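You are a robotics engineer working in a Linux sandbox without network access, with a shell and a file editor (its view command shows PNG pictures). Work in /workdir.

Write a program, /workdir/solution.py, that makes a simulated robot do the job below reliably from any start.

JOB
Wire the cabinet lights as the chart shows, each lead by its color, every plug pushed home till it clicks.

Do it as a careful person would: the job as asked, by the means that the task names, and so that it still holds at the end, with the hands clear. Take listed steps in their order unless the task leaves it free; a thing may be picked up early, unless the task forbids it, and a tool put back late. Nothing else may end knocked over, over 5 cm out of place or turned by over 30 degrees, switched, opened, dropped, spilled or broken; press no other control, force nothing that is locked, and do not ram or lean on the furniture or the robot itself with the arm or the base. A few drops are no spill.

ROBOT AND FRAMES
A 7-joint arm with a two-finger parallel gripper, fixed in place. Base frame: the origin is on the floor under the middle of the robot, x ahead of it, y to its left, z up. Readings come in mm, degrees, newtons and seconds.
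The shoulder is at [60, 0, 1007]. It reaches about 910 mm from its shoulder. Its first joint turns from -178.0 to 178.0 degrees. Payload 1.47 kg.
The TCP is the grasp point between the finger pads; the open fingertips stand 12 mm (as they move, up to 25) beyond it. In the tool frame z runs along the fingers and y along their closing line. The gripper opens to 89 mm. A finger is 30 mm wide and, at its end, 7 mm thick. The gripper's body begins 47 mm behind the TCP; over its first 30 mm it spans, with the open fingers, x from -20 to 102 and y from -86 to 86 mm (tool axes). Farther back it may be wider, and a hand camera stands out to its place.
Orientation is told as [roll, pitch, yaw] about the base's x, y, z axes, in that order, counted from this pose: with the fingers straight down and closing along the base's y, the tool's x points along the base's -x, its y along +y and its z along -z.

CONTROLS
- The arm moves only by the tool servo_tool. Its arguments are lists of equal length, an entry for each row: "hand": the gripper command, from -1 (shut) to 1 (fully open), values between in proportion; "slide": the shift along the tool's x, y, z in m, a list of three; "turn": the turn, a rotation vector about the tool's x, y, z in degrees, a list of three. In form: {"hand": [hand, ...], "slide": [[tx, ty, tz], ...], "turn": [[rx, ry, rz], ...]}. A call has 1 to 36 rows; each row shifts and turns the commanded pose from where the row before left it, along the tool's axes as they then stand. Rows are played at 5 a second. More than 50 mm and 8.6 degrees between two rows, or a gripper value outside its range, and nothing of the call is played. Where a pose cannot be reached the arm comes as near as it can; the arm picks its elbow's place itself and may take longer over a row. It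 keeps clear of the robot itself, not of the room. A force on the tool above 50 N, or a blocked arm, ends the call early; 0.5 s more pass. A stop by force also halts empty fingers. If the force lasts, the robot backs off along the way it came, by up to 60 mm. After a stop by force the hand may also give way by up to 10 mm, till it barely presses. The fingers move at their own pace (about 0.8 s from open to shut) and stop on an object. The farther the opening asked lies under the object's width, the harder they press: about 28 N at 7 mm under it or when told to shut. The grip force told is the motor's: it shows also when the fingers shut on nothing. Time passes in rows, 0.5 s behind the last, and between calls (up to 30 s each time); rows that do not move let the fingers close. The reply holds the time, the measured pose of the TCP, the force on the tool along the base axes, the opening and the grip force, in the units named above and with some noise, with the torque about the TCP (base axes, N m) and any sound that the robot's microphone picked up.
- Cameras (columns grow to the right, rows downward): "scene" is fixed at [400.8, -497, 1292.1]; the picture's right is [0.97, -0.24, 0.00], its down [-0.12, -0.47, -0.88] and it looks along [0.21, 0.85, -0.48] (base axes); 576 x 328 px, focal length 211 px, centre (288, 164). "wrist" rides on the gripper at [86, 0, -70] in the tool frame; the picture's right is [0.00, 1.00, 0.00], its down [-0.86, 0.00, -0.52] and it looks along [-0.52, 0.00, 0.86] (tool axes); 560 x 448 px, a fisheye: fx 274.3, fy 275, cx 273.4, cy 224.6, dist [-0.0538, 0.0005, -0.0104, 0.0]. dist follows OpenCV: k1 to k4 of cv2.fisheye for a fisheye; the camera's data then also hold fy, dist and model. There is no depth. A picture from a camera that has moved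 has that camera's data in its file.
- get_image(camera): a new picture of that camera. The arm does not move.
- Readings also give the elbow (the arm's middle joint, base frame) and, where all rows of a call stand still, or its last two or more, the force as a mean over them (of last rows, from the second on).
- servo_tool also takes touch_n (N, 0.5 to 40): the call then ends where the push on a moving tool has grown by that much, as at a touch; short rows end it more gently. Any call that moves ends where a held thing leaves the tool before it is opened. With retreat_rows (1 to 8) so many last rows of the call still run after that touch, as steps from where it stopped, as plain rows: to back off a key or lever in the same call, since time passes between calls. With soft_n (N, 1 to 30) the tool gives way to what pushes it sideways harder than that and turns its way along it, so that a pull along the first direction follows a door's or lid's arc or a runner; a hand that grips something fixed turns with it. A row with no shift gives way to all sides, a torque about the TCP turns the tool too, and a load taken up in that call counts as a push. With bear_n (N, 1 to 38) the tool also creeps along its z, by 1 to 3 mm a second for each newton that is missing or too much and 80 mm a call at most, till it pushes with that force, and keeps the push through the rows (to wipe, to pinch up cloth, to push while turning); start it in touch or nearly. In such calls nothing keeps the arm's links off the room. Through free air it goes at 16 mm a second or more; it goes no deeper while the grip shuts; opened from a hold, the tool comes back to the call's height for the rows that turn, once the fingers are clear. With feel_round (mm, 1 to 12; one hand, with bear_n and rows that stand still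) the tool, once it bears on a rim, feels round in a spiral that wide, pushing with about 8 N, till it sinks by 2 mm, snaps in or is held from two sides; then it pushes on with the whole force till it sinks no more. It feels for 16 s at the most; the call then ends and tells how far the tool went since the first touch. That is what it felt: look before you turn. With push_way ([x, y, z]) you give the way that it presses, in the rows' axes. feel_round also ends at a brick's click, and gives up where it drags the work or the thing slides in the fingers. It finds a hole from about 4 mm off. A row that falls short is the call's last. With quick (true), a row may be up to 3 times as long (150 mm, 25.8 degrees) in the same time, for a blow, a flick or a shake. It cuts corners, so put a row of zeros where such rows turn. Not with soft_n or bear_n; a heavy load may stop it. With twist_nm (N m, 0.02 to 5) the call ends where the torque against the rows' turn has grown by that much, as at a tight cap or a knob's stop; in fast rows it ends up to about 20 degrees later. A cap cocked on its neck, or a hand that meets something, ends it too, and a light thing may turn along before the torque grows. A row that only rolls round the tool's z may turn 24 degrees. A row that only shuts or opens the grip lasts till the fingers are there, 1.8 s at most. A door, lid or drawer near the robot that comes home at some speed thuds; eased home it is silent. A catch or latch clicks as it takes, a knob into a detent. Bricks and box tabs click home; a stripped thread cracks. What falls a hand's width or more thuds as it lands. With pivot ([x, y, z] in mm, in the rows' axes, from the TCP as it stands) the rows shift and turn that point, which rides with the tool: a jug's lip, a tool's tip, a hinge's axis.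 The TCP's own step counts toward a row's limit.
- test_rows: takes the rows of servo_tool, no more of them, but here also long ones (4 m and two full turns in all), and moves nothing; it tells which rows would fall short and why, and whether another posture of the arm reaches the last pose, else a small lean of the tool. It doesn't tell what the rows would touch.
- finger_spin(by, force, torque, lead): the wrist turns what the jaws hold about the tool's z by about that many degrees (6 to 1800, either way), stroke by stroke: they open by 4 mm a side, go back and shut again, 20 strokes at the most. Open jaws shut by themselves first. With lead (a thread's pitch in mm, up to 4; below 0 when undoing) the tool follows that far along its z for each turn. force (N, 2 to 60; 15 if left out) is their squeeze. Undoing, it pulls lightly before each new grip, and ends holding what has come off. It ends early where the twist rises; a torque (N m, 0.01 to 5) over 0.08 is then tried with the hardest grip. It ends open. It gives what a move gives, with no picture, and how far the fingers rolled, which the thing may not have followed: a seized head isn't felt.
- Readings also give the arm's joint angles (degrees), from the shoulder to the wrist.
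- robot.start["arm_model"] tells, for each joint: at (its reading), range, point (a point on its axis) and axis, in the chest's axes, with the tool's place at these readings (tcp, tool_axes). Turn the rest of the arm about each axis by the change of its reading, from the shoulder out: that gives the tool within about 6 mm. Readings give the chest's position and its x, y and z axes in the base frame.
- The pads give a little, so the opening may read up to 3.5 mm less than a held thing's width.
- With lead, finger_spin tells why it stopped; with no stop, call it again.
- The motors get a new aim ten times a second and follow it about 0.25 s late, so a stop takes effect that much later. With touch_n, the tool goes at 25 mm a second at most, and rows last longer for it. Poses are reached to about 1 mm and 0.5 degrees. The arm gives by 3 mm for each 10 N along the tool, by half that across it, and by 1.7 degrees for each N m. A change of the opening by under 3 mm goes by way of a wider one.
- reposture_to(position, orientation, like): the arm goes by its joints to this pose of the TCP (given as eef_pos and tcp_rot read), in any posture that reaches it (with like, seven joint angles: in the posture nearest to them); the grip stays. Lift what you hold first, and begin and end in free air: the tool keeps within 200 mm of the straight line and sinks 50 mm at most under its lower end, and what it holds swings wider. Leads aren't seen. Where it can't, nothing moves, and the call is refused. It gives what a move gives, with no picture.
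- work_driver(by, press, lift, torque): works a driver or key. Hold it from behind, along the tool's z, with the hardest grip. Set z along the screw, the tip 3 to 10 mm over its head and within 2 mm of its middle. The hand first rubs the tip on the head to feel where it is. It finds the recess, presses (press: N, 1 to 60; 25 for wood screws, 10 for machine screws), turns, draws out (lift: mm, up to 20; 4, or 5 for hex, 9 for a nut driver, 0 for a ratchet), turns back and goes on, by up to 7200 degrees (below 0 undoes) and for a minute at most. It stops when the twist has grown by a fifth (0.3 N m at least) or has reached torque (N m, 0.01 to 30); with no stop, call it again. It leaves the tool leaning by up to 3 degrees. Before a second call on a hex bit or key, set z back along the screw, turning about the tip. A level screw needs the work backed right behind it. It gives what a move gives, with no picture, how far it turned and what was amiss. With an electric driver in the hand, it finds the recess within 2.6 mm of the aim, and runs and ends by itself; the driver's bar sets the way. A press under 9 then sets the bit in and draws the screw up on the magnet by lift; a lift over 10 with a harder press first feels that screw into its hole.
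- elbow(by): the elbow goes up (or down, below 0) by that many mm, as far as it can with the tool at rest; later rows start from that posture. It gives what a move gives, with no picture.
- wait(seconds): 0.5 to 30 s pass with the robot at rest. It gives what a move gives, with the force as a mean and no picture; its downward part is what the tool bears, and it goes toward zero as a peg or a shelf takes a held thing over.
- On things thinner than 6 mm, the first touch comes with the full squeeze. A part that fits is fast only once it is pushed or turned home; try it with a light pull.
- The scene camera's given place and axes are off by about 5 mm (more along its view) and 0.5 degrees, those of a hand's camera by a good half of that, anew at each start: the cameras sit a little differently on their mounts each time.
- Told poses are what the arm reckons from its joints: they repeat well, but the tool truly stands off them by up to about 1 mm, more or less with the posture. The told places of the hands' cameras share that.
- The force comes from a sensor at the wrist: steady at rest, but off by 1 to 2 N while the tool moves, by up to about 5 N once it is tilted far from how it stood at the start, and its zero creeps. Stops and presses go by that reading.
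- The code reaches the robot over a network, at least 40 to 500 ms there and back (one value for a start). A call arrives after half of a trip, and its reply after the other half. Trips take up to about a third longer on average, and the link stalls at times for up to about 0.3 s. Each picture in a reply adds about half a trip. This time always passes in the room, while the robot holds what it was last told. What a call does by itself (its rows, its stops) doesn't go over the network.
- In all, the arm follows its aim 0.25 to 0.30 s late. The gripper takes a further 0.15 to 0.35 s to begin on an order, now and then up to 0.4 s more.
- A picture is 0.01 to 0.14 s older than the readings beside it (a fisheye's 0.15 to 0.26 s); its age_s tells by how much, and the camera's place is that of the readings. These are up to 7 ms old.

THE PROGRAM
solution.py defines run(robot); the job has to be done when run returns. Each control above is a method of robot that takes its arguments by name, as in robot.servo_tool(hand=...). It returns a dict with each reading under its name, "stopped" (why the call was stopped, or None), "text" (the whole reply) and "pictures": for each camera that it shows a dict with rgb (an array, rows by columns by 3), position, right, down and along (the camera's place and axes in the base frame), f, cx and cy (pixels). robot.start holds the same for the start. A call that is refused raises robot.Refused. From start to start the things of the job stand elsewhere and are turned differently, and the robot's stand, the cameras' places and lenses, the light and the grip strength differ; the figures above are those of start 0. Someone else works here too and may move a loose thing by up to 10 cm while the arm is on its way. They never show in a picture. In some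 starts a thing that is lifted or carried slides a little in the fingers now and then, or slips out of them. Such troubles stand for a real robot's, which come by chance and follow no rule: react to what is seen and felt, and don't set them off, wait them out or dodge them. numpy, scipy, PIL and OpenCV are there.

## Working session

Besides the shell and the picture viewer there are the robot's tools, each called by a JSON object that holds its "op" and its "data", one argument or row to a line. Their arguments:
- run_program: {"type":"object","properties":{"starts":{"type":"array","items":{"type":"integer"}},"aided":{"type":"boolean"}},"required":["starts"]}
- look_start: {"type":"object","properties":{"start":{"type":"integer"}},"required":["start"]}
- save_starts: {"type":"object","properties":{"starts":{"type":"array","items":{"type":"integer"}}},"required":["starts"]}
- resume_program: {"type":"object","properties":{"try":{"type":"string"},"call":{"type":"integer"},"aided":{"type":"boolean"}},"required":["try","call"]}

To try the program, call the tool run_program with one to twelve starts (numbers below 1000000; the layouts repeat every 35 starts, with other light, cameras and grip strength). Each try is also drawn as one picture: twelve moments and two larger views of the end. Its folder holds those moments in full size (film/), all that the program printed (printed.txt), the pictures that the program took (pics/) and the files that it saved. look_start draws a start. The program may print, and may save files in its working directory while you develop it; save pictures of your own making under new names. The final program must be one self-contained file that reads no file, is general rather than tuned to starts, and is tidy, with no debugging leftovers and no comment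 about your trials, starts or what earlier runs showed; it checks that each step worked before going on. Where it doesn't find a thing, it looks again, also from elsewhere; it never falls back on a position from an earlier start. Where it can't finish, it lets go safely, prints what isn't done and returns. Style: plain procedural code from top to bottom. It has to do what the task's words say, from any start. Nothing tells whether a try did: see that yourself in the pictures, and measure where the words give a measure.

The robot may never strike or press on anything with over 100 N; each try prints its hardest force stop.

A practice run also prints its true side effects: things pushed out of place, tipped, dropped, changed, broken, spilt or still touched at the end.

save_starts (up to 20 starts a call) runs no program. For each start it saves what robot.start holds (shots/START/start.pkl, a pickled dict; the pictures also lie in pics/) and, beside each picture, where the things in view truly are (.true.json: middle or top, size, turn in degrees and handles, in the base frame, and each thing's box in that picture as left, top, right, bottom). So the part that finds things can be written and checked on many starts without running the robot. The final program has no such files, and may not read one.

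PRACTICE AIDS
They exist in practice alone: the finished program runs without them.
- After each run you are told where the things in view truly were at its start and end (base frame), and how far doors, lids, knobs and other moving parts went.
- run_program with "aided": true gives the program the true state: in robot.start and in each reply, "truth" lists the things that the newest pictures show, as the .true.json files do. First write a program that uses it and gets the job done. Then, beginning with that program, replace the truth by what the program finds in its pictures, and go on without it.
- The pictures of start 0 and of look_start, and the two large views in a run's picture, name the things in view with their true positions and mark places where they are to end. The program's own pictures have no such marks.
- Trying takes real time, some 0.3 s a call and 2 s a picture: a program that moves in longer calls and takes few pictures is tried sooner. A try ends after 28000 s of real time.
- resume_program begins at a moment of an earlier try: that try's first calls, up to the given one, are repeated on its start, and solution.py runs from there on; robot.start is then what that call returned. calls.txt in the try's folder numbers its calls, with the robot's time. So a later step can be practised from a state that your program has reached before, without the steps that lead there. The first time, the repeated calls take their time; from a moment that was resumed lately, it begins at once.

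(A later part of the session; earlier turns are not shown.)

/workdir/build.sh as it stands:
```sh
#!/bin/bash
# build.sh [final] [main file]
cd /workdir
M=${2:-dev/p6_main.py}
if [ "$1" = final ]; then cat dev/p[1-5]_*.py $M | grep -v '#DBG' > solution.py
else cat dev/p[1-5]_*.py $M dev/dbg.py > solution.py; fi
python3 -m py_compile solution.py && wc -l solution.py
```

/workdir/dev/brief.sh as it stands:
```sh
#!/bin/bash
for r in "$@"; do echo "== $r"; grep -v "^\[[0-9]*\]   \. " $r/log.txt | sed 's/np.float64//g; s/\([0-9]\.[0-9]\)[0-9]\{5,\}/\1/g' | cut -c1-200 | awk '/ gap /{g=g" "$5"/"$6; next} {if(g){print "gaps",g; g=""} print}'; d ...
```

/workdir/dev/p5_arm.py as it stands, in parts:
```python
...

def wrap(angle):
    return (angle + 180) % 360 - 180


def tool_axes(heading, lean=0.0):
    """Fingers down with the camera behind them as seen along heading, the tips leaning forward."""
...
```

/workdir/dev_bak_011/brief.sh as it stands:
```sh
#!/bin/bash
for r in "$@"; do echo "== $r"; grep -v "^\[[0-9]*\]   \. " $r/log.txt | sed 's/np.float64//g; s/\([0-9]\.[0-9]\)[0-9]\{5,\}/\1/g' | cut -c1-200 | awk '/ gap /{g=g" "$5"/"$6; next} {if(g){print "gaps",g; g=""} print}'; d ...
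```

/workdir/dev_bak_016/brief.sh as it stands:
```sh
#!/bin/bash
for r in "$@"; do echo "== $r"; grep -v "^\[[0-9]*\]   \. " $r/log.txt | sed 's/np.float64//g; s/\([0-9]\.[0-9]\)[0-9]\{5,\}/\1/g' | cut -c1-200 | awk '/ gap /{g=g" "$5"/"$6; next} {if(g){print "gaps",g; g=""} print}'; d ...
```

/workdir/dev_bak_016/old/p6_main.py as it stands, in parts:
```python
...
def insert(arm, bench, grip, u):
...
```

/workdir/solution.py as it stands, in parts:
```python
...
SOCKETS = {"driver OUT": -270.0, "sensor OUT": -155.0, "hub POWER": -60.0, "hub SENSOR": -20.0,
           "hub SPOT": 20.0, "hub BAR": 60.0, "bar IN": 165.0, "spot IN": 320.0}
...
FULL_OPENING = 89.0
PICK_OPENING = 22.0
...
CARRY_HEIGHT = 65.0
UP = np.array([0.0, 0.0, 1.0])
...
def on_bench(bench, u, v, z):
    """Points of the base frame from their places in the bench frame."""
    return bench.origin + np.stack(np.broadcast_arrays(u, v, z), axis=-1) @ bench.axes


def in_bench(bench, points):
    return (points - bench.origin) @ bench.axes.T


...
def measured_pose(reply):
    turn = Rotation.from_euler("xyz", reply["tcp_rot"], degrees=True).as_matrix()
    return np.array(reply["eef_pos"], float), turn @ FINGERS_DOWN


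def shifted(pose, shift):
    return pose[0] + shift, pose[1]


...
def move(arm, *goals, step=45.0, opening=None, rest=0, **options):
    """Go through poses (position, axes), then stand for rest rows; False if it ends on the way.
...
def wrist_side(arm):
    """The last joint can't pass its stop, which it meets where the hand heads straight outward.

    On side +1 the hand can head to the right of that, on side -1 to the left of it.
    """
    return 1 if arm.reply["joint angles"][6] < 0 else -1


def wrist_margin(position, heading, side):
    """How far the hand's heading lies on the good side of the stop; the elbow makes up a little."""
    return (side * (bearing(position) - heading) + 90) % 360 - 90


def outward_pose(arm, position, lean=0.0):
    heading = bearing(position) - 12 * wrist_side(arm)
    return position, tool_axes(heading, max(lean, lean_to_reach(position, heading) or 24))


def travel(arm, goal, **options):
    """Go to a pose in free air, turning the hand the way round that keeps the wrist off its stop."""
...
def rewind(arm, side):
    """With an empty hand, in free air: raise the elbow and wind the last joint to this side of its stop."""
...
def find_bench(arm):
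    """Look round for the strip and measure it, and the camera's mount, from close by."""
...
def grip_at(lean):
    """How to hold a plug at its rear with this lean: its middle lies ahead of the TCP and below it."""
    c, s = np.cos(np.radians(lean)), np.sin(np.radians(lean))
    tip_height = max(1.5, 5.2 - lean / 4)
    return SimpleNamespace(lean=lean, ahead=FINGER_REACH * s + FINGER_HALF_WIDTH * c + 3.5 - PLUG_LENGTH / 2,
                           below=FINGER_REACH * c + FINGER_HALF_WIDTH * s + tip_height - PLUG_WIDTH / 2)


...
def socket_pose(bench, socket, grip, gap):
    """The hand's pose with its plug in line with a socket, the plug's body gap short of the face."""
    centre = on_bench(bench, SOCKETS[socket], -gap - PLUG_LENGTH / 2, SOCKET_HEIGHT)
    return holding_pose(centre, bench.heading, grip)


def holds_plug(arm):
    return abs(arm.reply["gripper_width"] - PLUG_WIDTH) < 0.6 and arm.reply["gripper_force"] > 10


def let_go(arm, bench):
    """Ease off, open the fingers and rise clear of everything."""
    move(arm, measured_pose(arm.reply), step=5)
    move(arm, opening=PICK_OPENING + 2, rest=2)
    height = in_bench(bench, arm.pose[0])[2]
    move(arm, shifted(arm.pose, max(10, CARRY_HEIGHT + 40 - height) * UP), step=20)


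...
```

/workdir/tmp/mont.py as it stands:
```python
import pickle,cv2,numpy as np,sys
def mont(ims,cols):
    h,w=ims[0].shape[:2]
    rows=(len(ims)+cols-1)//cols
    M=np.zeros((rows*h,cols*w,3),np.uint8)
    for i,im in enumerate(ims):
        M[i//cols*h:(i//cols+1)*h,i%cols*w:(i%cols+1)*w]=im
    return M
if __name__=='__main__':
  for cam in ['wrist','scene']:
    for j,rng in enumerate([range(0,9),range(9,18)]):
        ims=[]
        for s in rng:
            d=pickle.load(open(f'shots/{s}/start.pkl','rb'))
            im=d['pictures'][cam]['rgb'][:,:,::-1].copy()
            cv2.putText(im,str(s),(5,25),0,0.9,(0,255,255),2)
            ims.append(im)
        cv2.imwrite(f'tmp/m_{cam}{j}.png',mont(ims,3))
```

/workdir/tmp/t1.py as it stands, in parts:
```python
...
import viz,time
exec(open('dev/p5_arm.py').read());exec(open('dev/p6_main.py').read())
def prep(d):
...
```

```bash
cd /workdir && for r in runs/017_*; do dev/brief.sh $r | grep -E "==|\] plug|FAULT|FEEL|LAY|PULL|PRESS|PICK|False" | cut -c1-110; done
```

```text
== runs/017_start33
[28] plug red [-316.9 -187.5    7.1] 35.52 -3.69 0.88 lean 3
[32] FAULT drop after lift
[51] plug yellow [163.3 -94.3   7.8] 21.91 -0.48 0.83 lean 3
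[72] plug green [ -50.5 -122.9    7.1] 2.9 -4.31 0.88 lean 3
[77] FAULT drop above
[94] plug green [  76.5 -114.2    7.3] -24.5 -6.55 0.89 lean 3
[102] depth [  0.7 -12.6   0.2] False
[102] FEEL
[104] LAY DOWN [-20. -70.   8.] 0.0
[122] plug yellow [  40.6 -145.4   10. ] 18.31 -4.16 0.85 lean 3
[126] FAULT slide down
[130] depth [  0.  -10.3   1.2] False
[130] FEEL
[144] plug blue [396.5 -69.7   6.1] -9.84 -2.21 0.89 lean 15
[165] plug blue [265.7 -49.    8. ] -9.7 -5.52 0.87 lean 3
[171] FAULT drop before
[188] plug green [-154.6  -31.1    8.1] 12.55 -2.22 0.88 lean 3
[209] plug green [-20.3 -68.7   7.4] 1.56 -7.31 0.88 lean 3
[213] FAULT slide back
[230] plug blue [ 25.6 -51.6  11.1] 42.58 -19.53 0.88 lean 3
[234] LAY DOWN [120. -70.   8.] 0.0
[254] plug red [-320.9 -182.     8.8] 33.97 -7.13 0.88 lean 3
[260] FAULT short
[276] plug red [-209.1 -111.7    7.9] 34.76 -4.32 0.88 lean 3
[281] FAULT drop above
[300] plug red [-68.  -35.6   7.1] -24.95 -0.48 0.89 lean 3
[323] plug blue [118.7 -70.7   6.7] 7.15 -4.27 0.89 lean 3
[336] PRESS AGAIN driver OUT 3.75
== runs/017_start37
[28] plug red [-299.3  -94.     9.7] 10.02 -9.15 0.86 lean 3
[32] FAULT drop after lift
[51] plug green [ -1.1 -78.5   6.9] 19.48 -3.44 0.87 lean 3
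[72] plug yellow [ 79.4 -84.9   8.6] 29.71 -1.19 0.84 lean 3
[77] FAULT drop above
[94] plug yellow [ -33.7 -150.4    8.9] 40.12 -3.16 0.86 lean 3
[115] plug yellow [158.2 -40.2  10. ] 3.65 -5.48 0.83 lean 3
[119] FAULT slide down
[123] depth [ 0.2 -9.6 -0.3] False
[123] FEEL
[137] plug blue [ 389.6 -101.5    8.2] -5.23 -6.38 0.88 lean 3
[158] plug blue [257.4 -89.2   8. ] -7.22 -8.48 0.87 lean 3
[164] FAULT drop before
[183] plug red [-302.8  -85.3    6.5] 9.28 -0.73 0.88 lean 3
[206] plug blue [ 25.2 -57.7  11.1] 46.54 -24.09 0.85 lean 3
[210] LAY DOWN [120. -70.   8.] 0.0
[228] plug red [-169.6  -69.3    6.6] 9.9 -2.04 0.87 lean 3
[232] FAULT slide back
[249] plug blue [119.  -72.8   8.3] 6.9 -8.74 0.87 lean 3
[255] FAULT short
[267] PULL FREE green 46.0 [ -89.1 -152.2    3. ] [ -56.2 -184.3    3. ] 45.73
[288] plug green [ -88.  -155.3    6.8] 45.05 -4.53 0.88 lean 3
[293] FAULT drop above
[310] plug green [-132.9  -50.4    8.2] 28.4 -10.95 0.88 lean 3
[331] PRESS AGAIN hub SPOT 3.75
== runs/017_start41
[28] plug red [-354.2  -72.3   11. ] 14.99 -10.83 0.87 lean 3
[32] FAULT drop after lift
[51] plug yellow [159.6 -73.    9.7] 3.84 -2.2 0.86 lean 3
[74] plug green [ -39.4 -100.7    8.8] 1.83 -7.58 0.88 lean 3
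[79] FAULT drop above
[96] plug green [ 86.  -94.7   5.9] -37.16 -8.02 0.87 lean 3
[119] plug yellow [ 27.6 -82.6   9.5] 4.38 -0.97 0.86 lean 3
[123] FAULT slide down
[127] depth [ -0.5 -10.8   1.5] False
[127] FEEL
[141] plug blue [ 387.3 -116.4    5.3] -11.06 -3.26 0.86 lean 3
[162] plug blue [257.  -92.1   9. ] -11.95 -6.6 0.87 lean 3
[168] FAULT drop before
[185] plug blue [ 24.7 -63.   11.8] 47.98 -17.48 0.88 lean 3
[189] LAY DOWN [120. -70.   8.] 0.0
[209] plug green [-137.8  -32.9   10.9] 6.32 -6.64 0.88 lean 3
[230] plug red [-350.6  -61.5    8.7] 12.06 -7.77 0.86 lean 3
[234] FAULT slide back
[251] plug red [-226.3  -37.3    9.2] 17.09 -7.98 0.87 lean 3
[257] FAULT short
[273] plug blue [120.8 -68.6   7.3] 5.93 -5.53 0.88 lean 3
[278] FAULT drop above
[293] PULL FREE blue 64.0 [  86.4 -100.7    3. ] [ 139.1 -137.1    3. ] 55.34
[312] PULL FREE blue 142.0 [ 184.1 -181.     3. ] [ 325.  -198.5    3. ] 82.94
[333] plug blue [ 185.6 -178.1    8.1] 56.97 -4.31 0.89 lean 3
[350] PRESS AGAIN hub POWER 4.75
```

```bash
cd /workdir && ./build.sh final && grep -nE "note\(|keep\(|snapshot|recorded|DBG|FAULT|open\(|pickle|truth|set_bench|uv\(" solution.py; awk 'length>120{print FILENAME": "FNR": "length}' solution.py; tail -c 200 solution.py | od -c | tail -4; python3 -m pyflakes solution.py 2>&1 | head; python3 -m pycodestyle --max-line-length=120 solution.py 2>&1 | head; grep -n "#" solution.py; python3 - <<'EOF'
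import ast,builtins
src=open('/workdir/solution.py').read();t=ast.parse(src)
defs={n.name for n in t.body if isinstance(n,ast.FunctionDef)}
consts={x.id for n in t.body if isinstance(n,ast.Assign) for tg in n.targets for x in ast.walk(tg) if isinstance(x,ast.Name)}
loads={n.id for n in ast.walk(t) if isinstance(n,ast.Name) and isinstance(n.ctx,ast.Load)}
stores={n.id for n in ast.walk(t) if isinstance(n,ast.Name) and isinstance(n.ctx,ast.Store)}|{a.arg for n in ast.walk(t) if isinstance(n,ast.arguments) for a in n.args+[x for x in (n.vararg,n.kwarg) if x]}|{n.name for n in ast.walk(t) if isinstance(n,ast.FunctionDef)}
imps={(a.asname or a.name) for n in t.body if isinstance(n,(ast.Import,ast.ImportFrom)) for a in n.names}
print('unused',(defs|consts|imps)-loads); print('undefined',loads-stores-imps-set(dir(builtins)))
for f in [n for n in t.body if isinstance(n,ast.FunctionDef)]:
    l={n.id for n in ast.walk(f) if isinstance(n,ast.Name) and isinstance(n.ctx,ast.Load)}
    s={n.id for n in ast.walk(f) if isinstance(n,ast.Name) and isinstance(n.ctx,ast.Store)}|{a.arg for a in f.args.args}
    if s-l-{'_'}: print(f.name,'unused locals',s-l-{'_'})
EOF
```

```text
853 solution.py
0000240   i   n   g       e   l   s   e       "   A   l   l       e   i
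0000260   g   h   t       p   l   u   g   s       a   r   e       h   o
0000300   m   e   .   "   )  \n  \n  \n
0000310
python3.13: No module named pyflakes
python3.13: No module named pycodestyle
15:# The strip of devices: its sockets from left to right, each with its place along u.
20:# This job's part of the bench top, and the board on it that carries the devices.
25:# The leads: hue range and least saturation of each colour, and the length of its plugs' pins.
33:# A plug goes in only if it is held fairly level, and is home once its body is this near the face.
37:# The hand, in tool axes: the camera's told place, and the rear edges of the fully open fingertips.
46:# The arm: the wrist lies behind the TCP and inward of the tool's axis.
56:# ---------------------------------------------------------------- the wrist camera
98:# ---------------------------------------------------------------- finding the strip
202:# ---------------------------------------------------------------- finding plugs
213:    # Where green blurs into wood, a thin yellow fringe shows.
341:# ---------------------------------------------------------------- cables and the chart
414:# ---------------------------------------------------------------- moving the arm
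542:# ---------------------------------------------------------------- looking round
592:# ---------------------------------------------------------------- choosing the next plug
644:# ---------------------------------------------------------------- handling plugs
819:# ---------------------------------------------------------------- the job
unused {'wrap'}
undefined {'rest'}
```

```bash
cd /workdir && python3 - <<'EOF'
import glob,re
s=open('dev/p5_arm.py').read()
w='def wrap(angle):\n    return (angle + 180) % 360 - 180\n\n\n'
assert w in s
open('dev/p5_arm.py','w').write(s.replace(w,''))
open('dev/dbg.py','a').write('\n'+w)
s=open('dev/p6_main.py').read(); open('dev/p6_main.py','w').write(s.rstrip('\n')+'\n')
for f in glob.glob('dev/p[1-6]_*.py'):
    s=open(f).read(); open(f,'w').write(s.replace('colour','color'))
EOF
./build.sh final && cp solution.py solution_final.py && sed -n 1,56p solution.py && sed -n '/^def run/,$p' solution.py && python3 - <<'EOF'
import random,os,re
used={int(re.search(r'start(\d+)',d).group(1)) for d in os.listdir('/workdir/runs') if 'start' in d}|{int(d) for d in os.listdir('/workdir/shots') if d.isdigit()}
random.seed(24)
res=list(range(35));random.shuffle(res);res.append(33)
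out=[]
for r in res:
    while True:
        n=35*random.randrange(100,28000)+r
        if n not in used: break
    out.append(n)
for i in range(0,36,12): print(out[i:i+12],[n%35 for n in out[i:i+12]])
EOF
```

```text
847 solution.py
"""Wire the cabinet lights: plug each colored lead into the sockets that the chart gives it.

Lengths are in mm, angles in degrees.  The bench frame has its origin on the bench top, under
the middle of the hub's front face: u runs along the row of sockets, v into them, z up.
"""
from collections import Counter
from itertools import combinations, groupby
from types import SimpleNamespace

import cv2
import numpy as np
from scipy.optimize import least_squares
from scipy.spatial.transform import Rotation

# The strip of devices: its sockets from left to right, each with its place along u.
SOCKETS = {"driver OUT": -270.0, "sensor OUT": -155.0, "hub POWER": -60.0, "hub SENSOR": -20.0,
           "hub SPOT": 20.0, "hub BAR": 60.0, "bar IN": 165.0, "spot IN": 320.0}
SOCKET_HEIGHT = 36.0

# This job's part of the bench top, and the board on it that carries the devices.
BENCH_LEFT, BENCH_RIGHT, BENCH_FRONT, BENCH_BACK = -410.0, 490.0, -290.0, 100.0
BOARD_LEFT, BOARD_RIGHT, BOARD_FRONT = -350.0, 390.0, -10.0
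SURVEY_SHIFTS = [(0, 0), (70, -50), (-70, 40), (-130, -50)]

# The leads: hue range and least saturation of each color, and the length of its plugs' pins.
COLORS = {"red": (-25, 11, 0.42), "green": (85, 178, 0.25),
          "yellow": (38, 70, 0.42), "blue": (205, 255, 0.36)}
PIN = {"red": 10.0, "green": 14.0, "yellow": 10.0, "blue": 10.0}
PLUG_WIDTH = 14.0
PLUG_LENGTH = 26.0
LEAD_LENGTH = 410.0

# A plug goes in only if it is held fairly level, and is home once its body is this near the face.
MOST_PITCH = 17.0
MOST_GAP = 1.5

# The hand, in tool axes: the camera's told place, and the rear edges of the fully open fingertips.
CAMERA_IN_TOOL = {"position": np.array([86.2, 0.0, -70.3]), "right": [0.0, 1.0, 0.0],
                  "down": [-0.8561, 0.0, -0.5168], "along": [-0.5168, 0.0, 0.8561]}
FINGERTIPS = np.array([[14.55, -48.85, 10.9], [14.55, 48.85, 10.9]])
FULL_OPENING = 89.0
PICK_OPENING = 22.0
FINGER_REACH = 25.2
FINGER_HALF_WIDTH = 15.0

# The arm: the wrist lies behind the TCP and inward of the tool's axis.
SHOULDER = np.array([60.0, 0.0, 1007.0])
WRIST_BEHIND, WRIST_INWARD, WRIST_REACH = 247.0, 76.0, 636.0
LEAST_WRIST_MARGIN = -22.0
CARRY_HEIGHT = 65.0

UP = np.array([0.0, 0.0, 1.0])
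FINGERS_DOWN = np.diag([-1.0, 1.0, -1.0])


# ---------------------------------------------------------------- the wrist camera
def run(robot):
    arm = SimpleNamespace(robot=robot, reply=robot.start, pose=measured_pose(robot.start), hand=1.0,
                          mount=np.zeros(6), clicked=False)
    rewind(arm, wrist_side(arm))
    bench = find_bench(arm)
    wiring = bench and read_chart(arm, bench)
    if not wiring:
        print("Nothing is wired: the " + ("chart could not be read." if bench else "sockets were not found."))
        return

    seated, tries, setbacks = set(), Counter(), 0
    for _ in range(40):
        if setbacks or abs(arm.reply["joint angles"][2]) > 70:
            rewind(arm, wrist_side(arm))
        wanted = Counter(color for socket, color in wiring.items() if socket not in seated)
        views, plugs = survey(arm, bench, SURVEY_SHIFTS[setbacks % len(SURVEY_SHIFTS)], wanted)
        job = choose_job(arm, bench, wiring, seated, views, plugs, tries)
        if job and connect(arm, bench, views, job):
            seated.add(job.socket)
            setbacks = 0
        else:
            setbacks += 1
            tries.update([job.socket] if job else [])
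        if len(seated) == len(SOCKETS) or setbacks in (5, 12):
            seated = inspect(arm, bench, wiring)
        if len(seated) == len(SOCKETS) or setbacks == 12:
            break

    travel(arm, outward_pose(arm, on_bench(bench, 0, -140, 200)), opening=FULL_OPENING)
    missing = [f"{wiring[socket]} in {socket}" for socket in SOCKETS if socket not in seated]
    print("Not plugged in: " + ", ".join(missing) if missing else "All eight plugs are home.")
[625222, 747791, 424390, 761311, 41623, 248632, 366130, 392242, 855611, 83312, 359928, 114656] [17, 16, 15, 26, 8, 27, 30, 32, 1, 12, 23, 31]
[285618, 766323, 687582, 919934, 178905, 942938, 975714, 564949, 329350, 309024, 648365, 855369] [18, 33, 7, 29, 20, 3, 19, 14, 0, 9, 25, 4]
[317624, 230672, 110812, 664538, 570556, 903425, 180431, 752195, 167628, 375386, 553479, 230508] [34, 22, 2, 28, 21, 5, 6, 10, 13, 11, 24, 33]
```

{"op": "run_program", "data": {
  "starts": [625222,747791,424390,761311,41623,248632,366130,392242,855611,83312,359928,114656]
}}

```text
start 625222: the program ran to its end; ended at 373 s after 191 calls; force stops 0; side effects: none; picture: runs/018_start625222/film.png
truly, at the start (base frame, mm): red lead middle [205.0, 350.0, 739.0]; red plug middle [198.0, 472.0, 747.0], turned -29.0 degrees; red plug middle [313.0, 407.0, 747.0], turned -29.0 degrees; green lead middle [375.0, 256.0, 743.0]; green plug middle [372.0, 380.0, 747.0], turned -31.0 degrees; green plug middle [486.0, 313.0, 747.0], turned -32.0 degrees; yellow lead middle [432.0, 295.0, 743.0]; yellow plug middle [481.0, 408.0, 747.0], turned -56.0 degrees; yellow plug middle [554.0, 298.0, 747.0], turned -56.0 degrees; blue lead middle [514.0, 87.0, 742.0]; blue plug middle [554.0, 203.0, 747.0], turned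 -52.0 degrees; blue plug middle [636.0, 100.0, 747.0], turned -51.0 degrees
truly, at the end (base frame, mm): red lead middle [314.0, 505.0, 756.0]; red plug middle [305.0, 645.0, 776.0], turned -45.0 degrees; red plug middle [454.0, 496.0, 776.0], turned -45.0 degrees; green lead middle [364.0, 443.0, 758.0]; green plug middle [388.0, 565.0, 776.0], turned -45.0 degrees; green plug middle [484.0, 470.0, 776.0], turned -45.0 degrees; yellow lead middle [503.0, 303.0, 756.0]; yellow plug middle [539.0, 411.0, 776.0], turned -45.0 degrees; yellow plug middle [613.0, 337.0, 776.0], turned -45.0 degrees; blue lead middle [568.0, 286.0, 768.0]; blue plug middle [510.0, 440.0, 776.0], turned -45.0 degrees; blue plug middle [722.0, 228.0, 776.0], turned -45.0 degrees; wiring chart middle [743.0, 580.0, 873.0], turned -53.0 degrees
All eight plugs are home.

start 747791: the program ran to its end; ended at 395 s after 225 calls; force stops 0; side effects: none; picture: runs/018_start747791/film.png
truly, at the start (base frame, mm): red lead middle [196.0, 486.0, 743.0]; red plug middle [281.0, 576.0, 747.0], turned -76.0 degrees; red plug middle [313.0, 448.0, 747.0], turned -76.0 degrees; green lead middle [359.0, 309.0, 743.0]; green plug middle [384.0, 433.0, 747.0], turned -45.0 degrees; green plug middle [478.0, 340.0, 747.0], turned -45.0 degrees; yellow lead middle [389.0, 143.0, 742.0]; yellow plug middle [361.0, 263.0, 747.0], turned -19.0 degrees; yellow plug middle [486.0, 219.0, 747.0], turned -19.0 degrees; blue lead middle [647.0, 2.0, 743.0]; blue plug middle [674.0, 121.0, 747.0], turned -45.0 degrees; blue plug middle [767.0, 28.0, 747.0], turned -45.0 degrees
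truly, at the end (base frame, mm): red lead middle [349.0, 398.0, 760.0]; red plug middle [340.0, 539.0, 776.0], turned -45.0 degrees; red plug middle [489.0, 390.0, 776.0], turned -45.0 degrees; green lead middle [400.0, 337.0, 757.0]; green plug middle [423.0, 459.0, 776.0], turned -45.0 degrees; green plug middle [519.0, 364.0, 776.0], turned -45.0 degrees; yellow lead middle [540.0, 195.0, 756.0]; yellow plug middle [574.0, 305.0, 776.0], turned -45.0 degrees; yellow plug middle [648.0, 231.0, 776.0], turned -45.0 degrees; blue lead middle [603.0, 180.0, 768.0]; blue plug middle [546.0, 334.0, 776.0], turned -45.0 degrees; blue plug middle [758.0, 122.0, 776.0], turned -45.0 degrees; wiring chart middle [775.0, 527.0, 873.0], turned -48.0 degrees
All eight plugs are home.

start 424390: the program ran to its end; ended at 399 s after 191 calls; force stops 0; side effects: none; picture: runs/018_start424390/film.png
truly, at the start (base frame, mm): red lead middle [381.0, 357.0, 743.0]; red plug middle [393.0, 479.0, 747.0], turned -39.0 degrees; red plug middle [497.0, 397.0, 747.0], turned -37.0 degrees; green lead middle [419.0, 310.0, 744.0]; green plug middle [427.0, 435.0, 747.0], turned -34.0 degrees; green plug middle [534.0, 358.0, 747.0], turned -38.0 degrees; yellow lead middle [468.0, 191.0, 743.0]; yellow plug middle [553.0, 268.0, 747.0], turned -80.0 degrees; yellow plug middle [586.0, 162.0, 747.0], turned -74.0 degrees; blue lead middle [551.0, 81.0, 744.0]; blue plug middle [544.0, 209.0, 747.0], turned -30.0 degrees; blue plug middle [669.0, 126.0, 747.0], turned -35.0 degrees; leg socket middle [810.0, -131.0, 758.0], turned -45.0 degrees
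truly, at the end (base frame, mm): red lead middle [385.0, 434.0, 756.0]; red plug middle [376.0, 574.0, 776.0], turned -45.0 degrees; red plug middle [524.0, 426.0, 776.0], turned -45.0 degrees; green lead middle [433.0, 374.0, 757.0]; green plug middle [459.0, 494.0, 776.0], turned -45.0 degrees; green plug middle [554.0, 399.0, 776.0], turned -45.0 degrees; yellow lead middle [572.0, 234.0, 756.0]; yellow plug middle [609.0, 341.0, 776.0], turned -45.0 degrees; yellow plug middle [684.0, 267.0, 776.0], turned -45.0 degrees; blue lead middle [639.0, 215.0, 767.0]; blue plug middle [581.0, 369.0, 776.0], turned -45.0 degrees; blue plug middle [793.0, 157.0, 776.0], turned -45.0 degrees; wiring chart middle [800.0, 515.0, 873.0], turned -36.0 degrees
All eight plugs are home.

start 761311: the program ran to its end; ended at 445 s after 209 calls; force stops 0; side effects: none; picture: runs/018_start761311/film.png
truly, at the start (base frame, mm): red lead middle [122.0, 528.0, 743.0]; red plug middle [160.0, 644.0, 747.0], turned -51.0 degrees; red plug middle [244.0, 542.0, 747.0], turned -51.0 degrees; green lead middle [334.0, 228.0, 744.0]; green plug middle [353.0, 349.0, 747.0], turned -40.0 degrees; green plug middle [455.0, 265.0, 747.0], turned -46.0 degrees; yellow lead middle [357.0, 248.0, 743.0]; yellow plug middle [425.0, 349.0, 747.0], turned -66.0 degrees; yellow plug middle [478.0, 227.0, 747.0], turned -64.0 degrees; blue lead middle [509.0, 76.0, 743.0]; blue plug middle [542.0, 194.0, 747.0], turned -48.0 degrees; blue plug middle [630.0, 96.0, 747.0], turned -48.0 degrees
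truly, at the end (base frame, mm): red lead middle [242.0, 434.0, 759.0]; red plug middle [234.0, 574.0, 776.0], turned -45.0 degrees; red plug middle [383.0, 425.0, 776.0], turned -45.0 degrees; green lead middle [292.0, 374.0, 757.0]; green plug middle [317.0, 494.0, 776.0], turned -45.0 degrees; green plug middle [413.0, 399.0, 776.0], turned -45.0 degrees; yellow lead middle [432.0, 233.0, 756.0]; yellow plug middle [468.0, 341.0, 776.0], turned -45.0 degrees; yellow plug middle [542.0, 266.0, 776.0], turned -45.0 degrees; blue lead middle [497.0, 215.0, 768.0]; blue plug middle [439.0, 369.0, 775.0], turned -45.0 degrees; blue plug middle [652.0, 157.0, 776.0], turned -45.0 degrees; wiring chart middle [533.0, 605.0, 873.0], turned -41.0 degrees
All eight plugs are home.

start 41623: the program ran to its end; ended at 369 s after 193 calls; force stops 0; side effects: none; picture: runs/018_start41623/film.png
truly, at the start (base frame, mm): red lead middle [163.0, 416.0, 743.0]; red plug middle [202.0, 532.0, 747.0], turned -51.0 degrees; red plug middle [285.0, 429.0, 747.0], turned -51.0 degrees; green lead middle [426.0, 234.0, 743.0]; green plug middle [428.0, 359.0, 747.0], turned -33.0 degrees; green plug middle [539.0, 287.0, 747.0], turned -33.0 degrees; yellow lead middle [417.0, 166.0, 744.0]; yellow plug middle [462.0, 280.0, 747.0], turned -53.0 degrees; yellow plug middle [540.0, 173.0, 747.0], turned -55.0 degrees; blue lead middle [584.0, 40.0, 743.0]; blue plug middle [623.0, 157.0, 747.0], turned -51.0 degrees; blue plug middle [706.0, 55.0, 747.0], turned -51.0 degrees
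truly, at the end (base frame, mm): red lead middle [313.0, 435.0, 756.0]; red plug middle [305.0, 574.0, 776.0], turned -45.0 degrees; red plug middle [454.0, 426.0, 776.0], turned -45.0 degrees; green lead middle [376.0, 365.0, 757.0]; green plug middle [388.0, 494.0, 776.0], turned -45.0 degrees; green plug middle [484.0, 399.0, 776.0], turned -45.0 degrees; yellow lead middle [485.0, 273.0, 760.0]; yellow plug middle [538.0, 341.0, 776.0], turned -45.0 degrees; yellow plug middle [613.0, 267.0, 776.0], turned -45.0 degrees; blue lead middle [568.0, 215.0, 766.0]; blue plug middle [510.0, 369.0, 776.0], turned -45.0 degrees; blue plug middle [722.0, 157.0, 776.0], turned -45.0 degrees; wiring chart middle [634.0, 632.0, 873.0], turned -34.0 degrees
All eight plugs are home.

start 248632: the program ran to its end; ended at 325 s after 191 calls; force stops 0; side effects: none; picture: runs/018_start248632/film.png
truly, at the start (base frame, mm): red lead middle [335.0, 367.0, 744.0]; red plug middle [390.0, 477.0, 747.0], turned -59.0 degrees; red plug middle [456.0, 363.0, 747.0], turned -58.0 degrees; green lead middle [342.0, 317.0, 743.0]; green plug middle [425.0, 410.0, 747.0], turned -74.0 degrees; green plug middle [461.0, 283.0, 747.0], turned -74.0 degrees; yellow lead middle [533.0, 209.0, 743.0]; yellow plug middle [588.0, 319.0, 747.0], turned -59.0 degrees; yellow plug middle [655.0, 205.0, 747.0], turned -59.0 degrees; blue lead middle [674.0, 59.0, 743.0]; blue plug middle [727.0, 170.0, 747.0], turned -58.0 degrees; blue plug middle [797.0, 58.0, 747.0], turned -58.0 degrees
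truly, at the end (base frame, mm): red lead middle [384.0, 433.0, 760.0]; red plug middle [376.0, 574.0, 776.0], turned -45.0 degrees; red plug middle [524.0, 426.0, 776.0], turned -45.0 degrees; green lead middle [434.0, 373.0, 757.0]; green plug middle [459.0, 494.0, 776.0], turned -45.0 degrees; green plug middle [554.0, 399.0, 776.0], turned -45.0 degrees; yellow lead middle [573.0, 232.0, 756.0]; yellow plug middle [609.0, 341.0, 776.0], turned -45.0 degrees; yellow plug middle [684.0, 266.0, 776.0], turned -45.0 degrees; blue lead middle [639.0, 215.0, 768.0]; blue plug middle [581.0, 369.0, 776.0], turned -45.0 degrees; blue plug middle [793.0, 157.0, 776.0], turned -45.0 degrees; wiring chart middle [790.0, 506.0, 873.0], turned -47.0 degrees
All eight plugs are home.

start 366130: the program ran to its end; ended at 389 s after 195 calls; force stops 0; side effects: none; picture: runs/018_start366130/film.png
truly, at the start (base frame, mm): red lead middle [183.0, 419.0, 743.0]; red plug middle [239.0, 528.0, 747.0], turned -60.0 degrees; red plug middle [305.0, 414.0, 747.0], turned -60.0 degrees; green lead middle [392.0, 215.0, 744.0]; green plug middle [355.0, 337.0, 747.0], turned -15.0 degrees; green plug middle [482.0, 299.0, 747.0], turned -17.0 degrees; yellow lead middle [371.0, 170.0, 742.0]; yellow plug middle [407.0, 288.0, 747.0], turned -44.0 degrees; yellow plug middle [491.0, 190.0, 747.0], turned -48.0 degrees; blue lead middle [657.0, 11.0, 743.0]
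truly, at the end (base frame, mm): red lead middle [349.0, 398.0, 758.0]; red plug middle [341.0, 539.0, 776.0], turned -45.0 degrees; red plug middle [489.0, 390.0, 776.0], turned -45.0 degrees; green lead middle [411.0, 330.0, 757.0]; green plug middle [423.0, 459.0, 776.0], turned -45.0 degrees; green plug middle [519.0, 364.0, 776.0], turned -45.0 degrees; yellow lead middle [522.0, 238.0, 759.0]; yellow plug middle [574.0, 305.0, 776.0], turned -45.0 degrees; yellow plug middle [648.0, 231.0, 776.0], turned -45.0 degrees; blue lead middle [604.0, 180.0, 767.0]; blue plug middle [546.0, 334.0, 776.0], turned -45.0 degrees; blue plug middle [758.0, 122.0, 776.0], turned -45.0 degrees; wiring chart middle [746.0, 546.0, 873.0], turned -47.0 degrees
All eight plugs are home.

start 392242: the program ran to its end; ended at 453 s after 235 calls; force stops 0; side effects: none; picture: runs/018_start392242/film.png
truly, at the start (base frame, mm): red lead middle [270.0, 360.0, 743.0]; red plug middle [315.0, 474.0, 747.0], turned -54.0 degrees; red plug middle [393.0, 367.0, 747.0], turned -54.0 degrees; green lead middle [444.0, 283.0, 744.0]; green plug middle [473.0, 398.0, 747.0], turned -42.0 degrees; green plug middle [572.0, 311.0, 747.0], turned -42.0 degrees; yellow lead middle [518.0, 197.0, 743.0]; yellow plug middle [492.0, 317.0, 747.0], turned -20.0 degrees; yellow plug middle [616.0, 271.0, 747.0], turned -20.0 degrees; blue lead middle [459.0, 113.0, 741.0]; blue plug middle [488.0, 232.0, 747.0], turned -46.0 degrees; blue plug middle [579.0, 137.0, 747.0], turned -46.0 degrees
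truly, at the end (base frame, mm): red lead middle [349.0, 470.0, 757.0]; red plug middle [341.0, 609.0, 776.0], turned -45.0 degrees; red plug middle [489.0, 461.0, 776.0], turned -45.0 degrees; green lead middle [390.0, 417.0, 759.0]; green plug middle [423.0, 530.0, 776.0], turned -45.0 degrees; green plug middle [519.0, 434.0, 776.0], turned -45.0 degrees; yellow lead middle [541.0, 262.0, 756.0]; yellow plug middle [574.0, 375.0, 776.0], turned -42.0 degrees; yellow plug middle [648.0, 302.0, 776.0], turned -45.0 degrees; blue lead middle [604.0, 250.0, 767.0]; blue plug middle [546.0, 404.0, 776.0], turned -45.0 degrees; blue plug middle [758.0, 192.0, 776.0], turned -45.0 degrees; wiring chart middle [777.0, 555.0, 873.0], turned -57.0 degrees
All eight plugs are home.

start 855611: the program ran to its end; ended at 415 s after 244 calls; force stops 0; side effects: none; picture: runs/018_start855611/film.png
truly, at the start (base frame, mm): red lead middle [271.0, 370.0, 743.0]; red plug middle [347.0, 467.0, 747.0], turned -70.0 degrees; red plug middle [391.0, 343.0, 747.0], turned -70.0 degrees; green lead middle [359.0, 322.0, 743.0]; green plug middle [378.0, 440.0, 747.0], turned -38.0 degrees; green plug middle [482.0, 358.0, 747.0], turned -38.0 degrees; yellow lead middle [375.0, 139.0, 742.0]; yellow plug middle [393.0, 260.0, 747.0], turned -41.0 degrees; yellow plug middle [492.0, 174.0, 747.0], turned -41.0 degrees; blue lead middle [550.0, 30.0, 743.0]; blue plug middle [541.0, 152.0, 747.0], turned -28.0 degrees; blue plug middle [657.0, 90.0, 747.0], turned -28.0 degrees
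truly, at the end (base frame, mm): red lead middle [349.0, 399.0, 756.0]; red plug middle [340.0, 539.0, 776.0], turned -45.0 degrees; red plug middle [489.0, 390.0, 776.0], turned -45.0 degrees; green lead middle [392.0, 346.0, 757.0]; green plug middle [423.0, 459.0, 776.0], turned -45.0 degrees; green plug middle [519.0, 364.0, 776.0], turned -45.0 degrees; yellow lead middle [539.0, 195.0, 757.0]; yellow plug middle [574.0, 305.0, 776.0], turned -45.0 degrees; yellow plug middle [648.0, 231.0, 776.0], turned -45.0 degrees; blue lead middle [603.0, 180.0, 768.0]; blue plug middle [546.0, 334.0, 776.0], turned -45.0 degrees; blue plug middle [758.0, 122.0, 776.0], turned -45.0 degrees; wiring chart middle [690.0, 587.0, 873.0], turned -53.0 degrees
All eight plugs are home.

start 83312: the program ran to its end; ended at 476 s after 227 calls; force stops 0; side effects: none; picture: runs/018_start83312/film.png
truly, at the start (base frame, mm): red lead middle [99.0, 541.0, 743.0]; red plug middle [188.0, 625.0, 747.0], turned -79.0 degrees; red plug middle [212.0, 496.0, 747.0], turned -79.0 degrees; green lead middle [301.0, 348.0, 744.0]; green plug middle [329.0, 472.0, 747.0], turned -46.0 degrees; green plug middle [420.0, 375.0, 747.0], turned -44.0 degrees; yellow lead middle [303.0, 346.0, 743.0]; yellow plug middle [384.0, 442.0, 747.0], turned -72.0 degrees; yellow plug middle [419.0, 314.0, 747.0], turned -72.0 degrees; blue lead middle [516.0, 52.0, 743.0]; blue plug middle [551.0, 169.0, 747.0], turned -49.0 degrees; blue plug middle [638.0, 69.0, 747.0], turned -49.0 degrees
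truly, at the end (base frame, mm): red lead middle [278.0, 468.0, 759.0]; red plug middle [270.0, 609.0, 776.0], turned -45.0 degrees; red plug middle [418.0, 461.0, 776.0], turned -45.0 degrees; green lead middle [327.0, 410.0, 757.0]; green plug middle [353.0, 530.0, 776.0], turned -45.0 degrees; green plug middle [448.0, 434.0, 776.0], turned -45.0 degrees; yellow lead middle [453.0, 286.0, 756.0]; yellow plug middle [502.0, 377.0, 776.0], turned -49.0 degrees; yellow plug middle [577.0, 302.0, 776.0], turned -47.0 degrees; blue lead middle [533.0, 250.0, 767.0]; blue plug middle [475.0, 404.0, 776.0], turned -45.0 degrees; blue plug middle [687.0, 192.0, 776.0], turned -45.0 degrees; wiring chart middle [722.0, 566.0, 873.0], turned -43.0 degrees
All eight plugs are home.

start 359928: the program ran to its end; ended at 414 s after 191 calls; force stops 0; side effects: none; picture: runs/018_start359928/film.png
truly, at the start (base frame, mm): red lead middle [242.0, 495.0, 743.0]; red plug middle [282.0, 611.0, 747.0], turned -52.0 degrees; red plug middle [364.0, 508.0, 747.0], turned -51.0 degrees; green lead middle [368.0, 388.0, 743.0]; green plug middle [465.0, 466.0, 747.0], turned -84.0 degrees; green plug middle [480.0, 334.0, 747.0], turned -84.0 degrees; yellow lead middle [463.0, 288.0, 743.0]; yellow plug middle [495.0, 407.0, 747.0], turned -48.0 degrees; yellow plug middle [584.0, 309.0, 747.0], turned -48.0 degrees; blue lead middle [622.0, -14.0, 742.0]; blue plug middle [589.0, 104.0, 747.0], turned -17.0 degrees; blue plug middle [715.0, 65.0, 747.0], turned -17.0 degrees
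truly, at the end (base frame, mm): red lead middle [385.0, 434.0, 757.0]; red plug middle [376.0, 574.0, 776.0], turned -45.0 degrees; red plug middle [524.0, 426.0, 776.0], turned -45.0 degrees; green lead middle [470.0, 358.0, 760.0]; green plug middle [459.0, 494.0, 776.0], turned -45.0 degrees; green plug middle [554.0, 399.0, 776.0], turned -45.0 degrees; yellow lead middle [563.0, 249.0, 757.0]; yellow plug middle [609.0, 341.0, 776.0], turned -45.0 degrees; yellow plug middle [683.0, 266.0, 776.0], turned -45.0 degrees; blue lead middle [639.0, 215.0, 768.0]; blue plug middle [581.0, 369.0, 776.0], turned -45.0 degrees; blue plug middle [793.0, 157.0, 776.0], turned -45.0 degrees; wiring chart middle [738.0, 583.0, 873.0], turned -58.0 degrees
All eight plugs are home.

start 114656: the program ran to its end; ended at 371 s after 193 calls; force stops 0; side effects: none; picture: runs/018_start114656/film.png
truly, at the start (base frame, mm): red lead middle [278.0, 464.0, 743.0]; red plug middle [318.0, 580.0, 747.0], turned -52.0 degrees; red plug middle [400.0, 477.0, 747.0], turned -52.0 degrees; green lead middle [422.0, 254.0, 744.0]; green plug middle [499.0, 352.0, 747.0], turned -70.0 degrees; green plug middle [543.0, 228.0, 747.0], turned -70.0 degrees; yellow lead middle [496.0, 204.0, 743.0]; yellow plug middle [550.0, 314.0, 747.0], turned -59.0 degrees; yellow plug middle [619.0, 201.0, 747.0], turned -59.0 degrees; blue lead middle [616.0, 56.0, 743.0]; blue plug middle [689.0, 154.0, 747.0], turned -69.0 degrees; blue plug middle [737.0, 31.0, 747.0], turned -69.0 degrees
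truly, at the end (base frame, mm): red lead middle [384.0, 434.0, 757.0]; red plug middle [376.0, 574.0, 776.0], turned -45.0 degrees; red plug middle [524.0, 426.0, 776.0], turned -45.0 degrees; green lead middle [432.0, 374.0, 758.0]; green plug middle [459.0, 494.0, 776.0], turned -45.0 degrees; green plug middle [554.0, 399.0, 776.0], turned -45.0 degrees; yellow lead middle [573.0, 233.0, 757.0]; yellow plug middle [609.0, 341.0, 776.0], turned -45.0 degrees; yellow plug middle [683.0, 266.0, 776.0], turned -45.0 degrees; blue lead middle [639.0, 215.0, 768.0]; blue plug middle [581.0, 369.0, 776.0], turned -45.0 degrees; blue plug middle [793.0, 157.0, 776.0], turned -45.0 degrees; wiring chart middle [720.0, 616.0, 873.0], turned -29.0 degrees
All eight plugs are home.
```

View /workdir/runs/018_start83312/film.png

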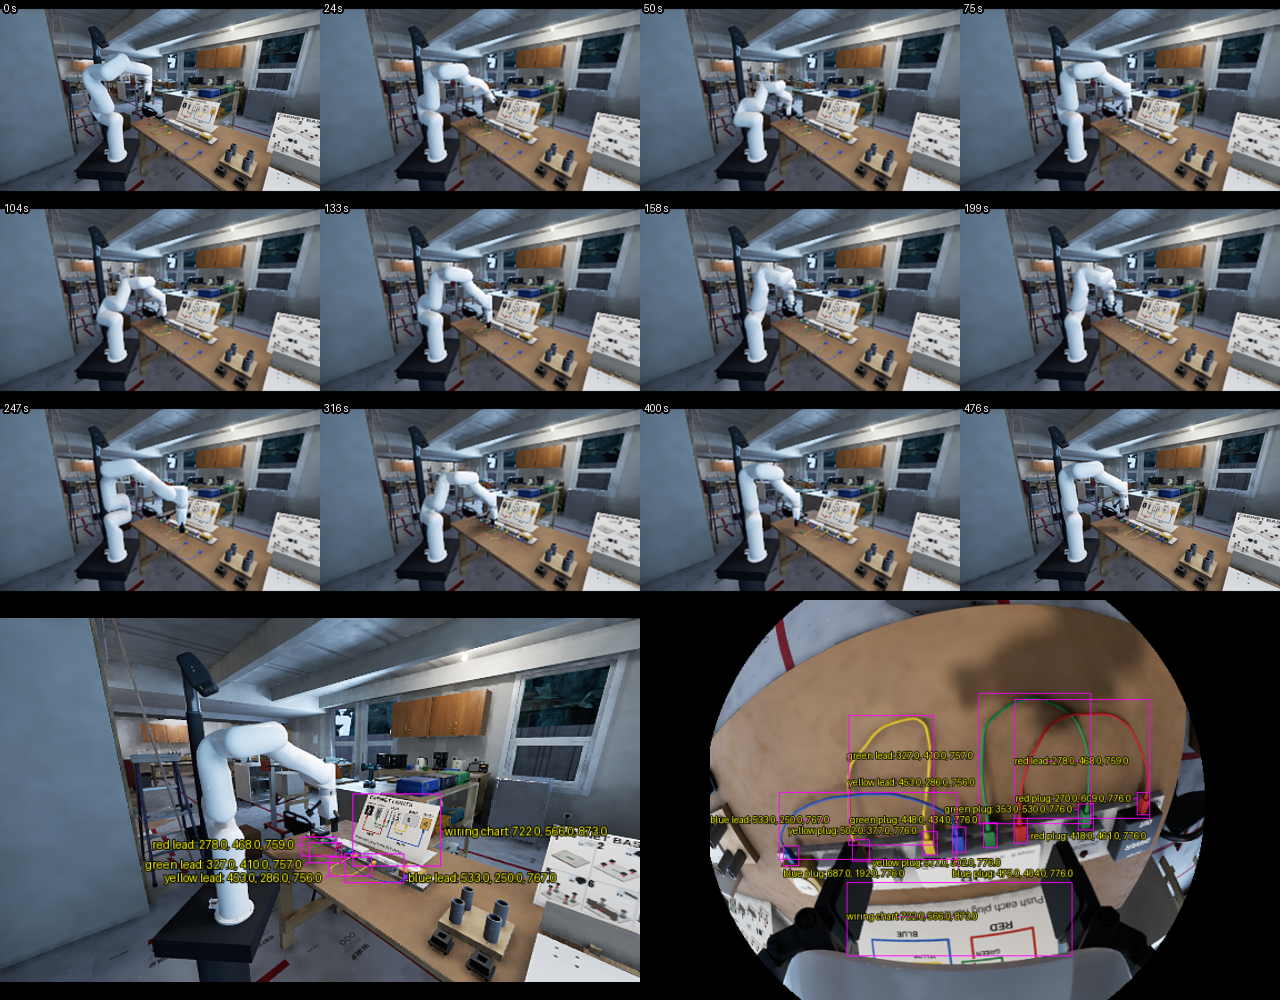

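```bash
cd /workdir && ls runs/018_start83312 runs/018_start83312/film; ls runs/018_start83312/pics | tail -8; ls runs/018_start392242/pics | tail -4; grep -n -iE "click|snap" runs/018_start83312/calls.txt | cut -c1-200 | head -20; tail -5 runs/018_start83312/calls.txt | cut -c1-300
```

```text
runs/018_start83312:
calls.txt
film
film.png
pics
printed.txt
solution.py

runs/018_start83312/film:
00_0s.png
01_24s.png
02_50s.png
03_75s.png
04_104s.png
05_133s.png
06_158s.png
07_199s.png
08_247s.png
09_316s.png
10_400s.png
11_476s.png
261_wrist.json
261_wrist.png
263_wrist.json
263_wrist.png
265_wrist.json
265_wrist.png
267_wrist.json
267_wrist.png
272_wrist.json
272_wrist.png
274_wrist.json
274_wrist.png
223 470.2 s servo_tool
224 470.5 s get_image
225 472.9 s servo_tool
226 473.2 s get_image
227 476.1 s servo_tool
```

```bash
cd /workdir && python3 - <<'EOF'
import glob,cv2,sys
sys.path.insert(0,'tmp')
from mont import mont
ims=[]
for r in ['018_start83312','018_start392242']:
    fs=sorted(glob.glob(f'runs/{r}/pics/*_wrist.png'))[-8:]
    for f in fs[4:7]:
        im=cv2.resize(cv2.imread(f)[10:290,140:420],None,fx=2,fy=2,interpolation=cv2.INTER_CUBIC);cv2.putText(im,r[9:]+' '+f.split('/')[-1],(3,15),0,.5,(0,255,255),1);ims.append(im)
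cv2.imwrite('tmp/show.png',mont(ims,3))
EOF
```

```text
(no output)
```

View /workdir/tmp/show.png

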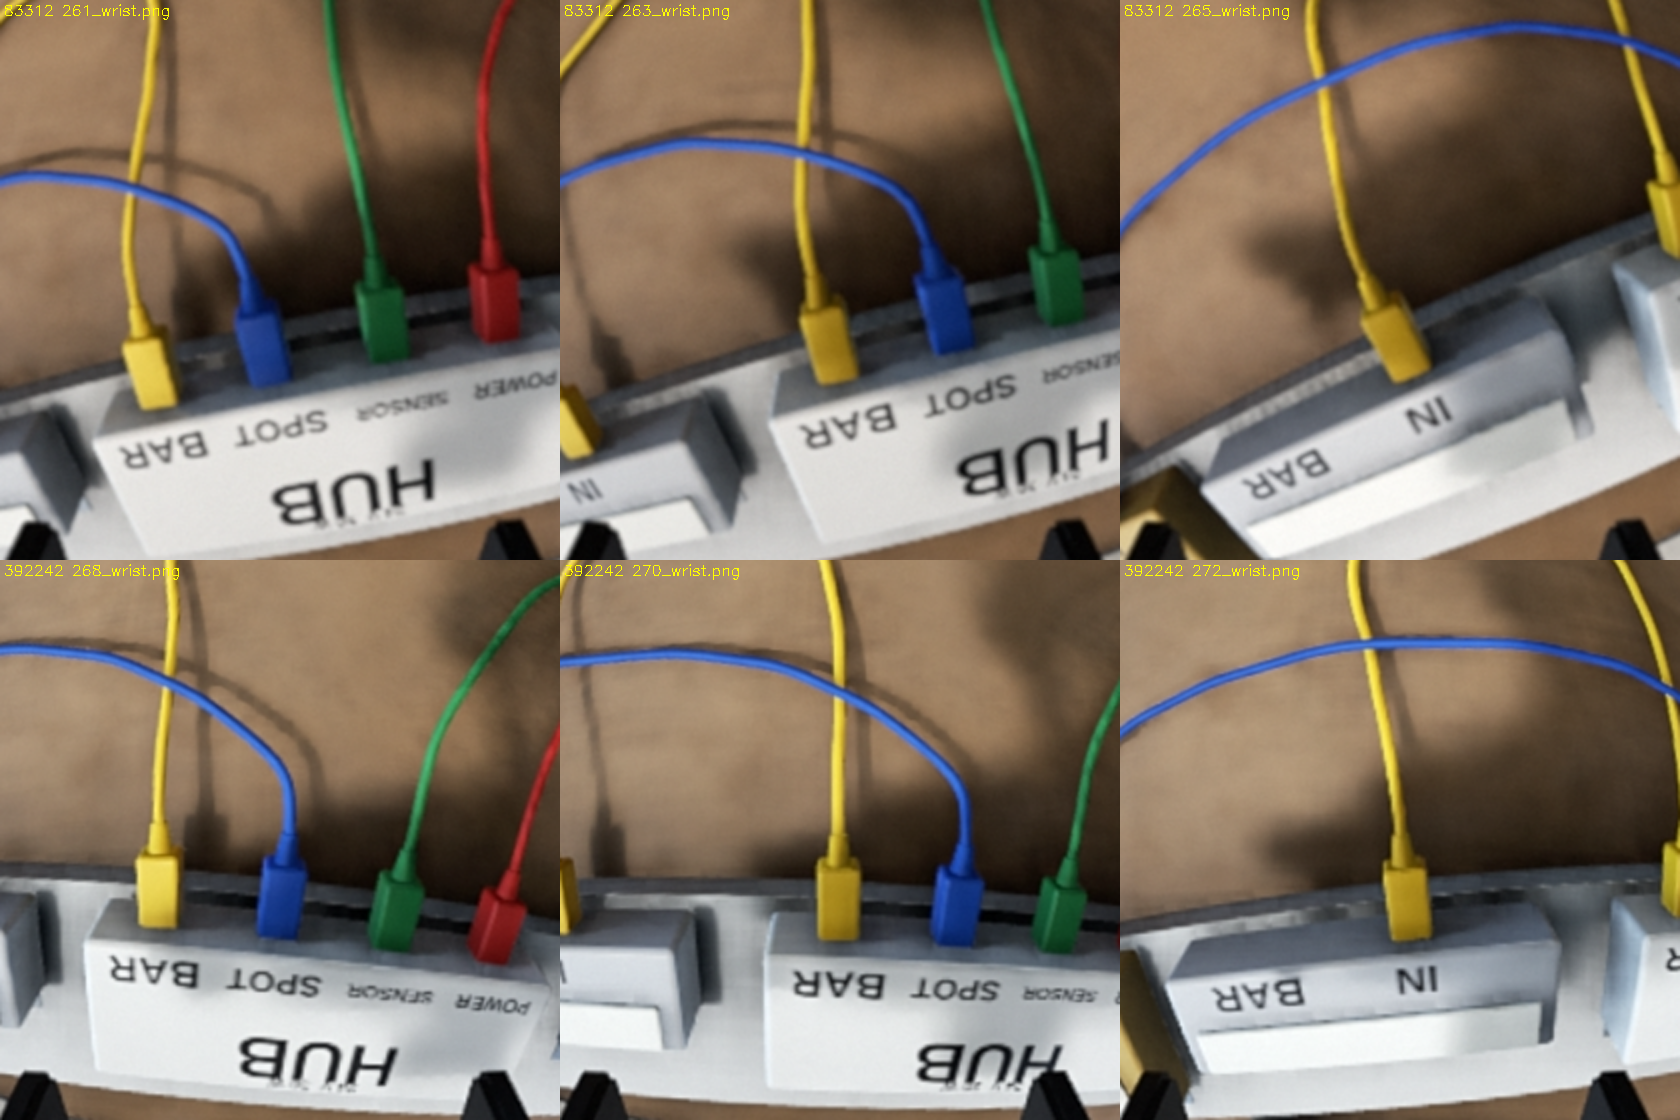

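```bash
cd /workdir && cat > dev/t_pull.py <<'EOF'

def run(robot):
    arm = SimpleNamespace(robot=robot, reply=robot.start, pose=measured_pose(robot.start), hand=1.0,
                          mount=np.zeros(6), clicked=False)
    def show(r):
        print([(t.get("name"), t.get("middle"), t.get("turn")) if "turn" in t else t for t in r["truth"] if "yellow plug" in str(t.get("name"))])
    for _ in range(8):
        show(robot.get_image(camera="wrist"))
    rewind(arm, wrist_side(arm))
    bench = find_bench(arm)
    for socket in ("hub BAR", "bar IN", "hub SENSOR"):
        mouth = on_bench(bench, SOCKETS[socket], -20, CARRY_HEIGHT)
        if wrist_margin(mouth, bench.heading, wrist_side(arm)) < -10:
            rewind(arm, -wrist_side(arm))
        grip = grip_at(3)
        pose = socket_pose(bench, socket, grip, 0)
        travel(arm, shifted(pose, 50 * UP), opening=PICK_OPENING + 2)
        print(move(arm, pose, step=5, touch_n=3), move(arm, opening=0, rest=2), holds_plug(arm))
        for g in (0.5, 1, 1.5, 2, 2.5, 3, 3.5, 4):
            move(arm, socket_pose(bench, socket, grip, g), step=1, rest=3)
            f = bench.axes @ arm.reply["wrist_force"]
            print(socket, g, (in_bench(bench, measured_pose(arm.reply)[0]) - in_bench(bench, pose[0])).round(1), f.round(1), arm.reply.get("heard"))
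            if abs(f[1]) > 9: break
        move(arm, pose, step=1, rest=2)
        let_go(arm, bench)
    travel(arm, outward_pose(arm, on_bench(bench, 0, -140, 200)), opening=FULL_OPENING)
EOF
cat solution_final.py dev/t_pull.py > solution.py
```

```text
(no output)
```

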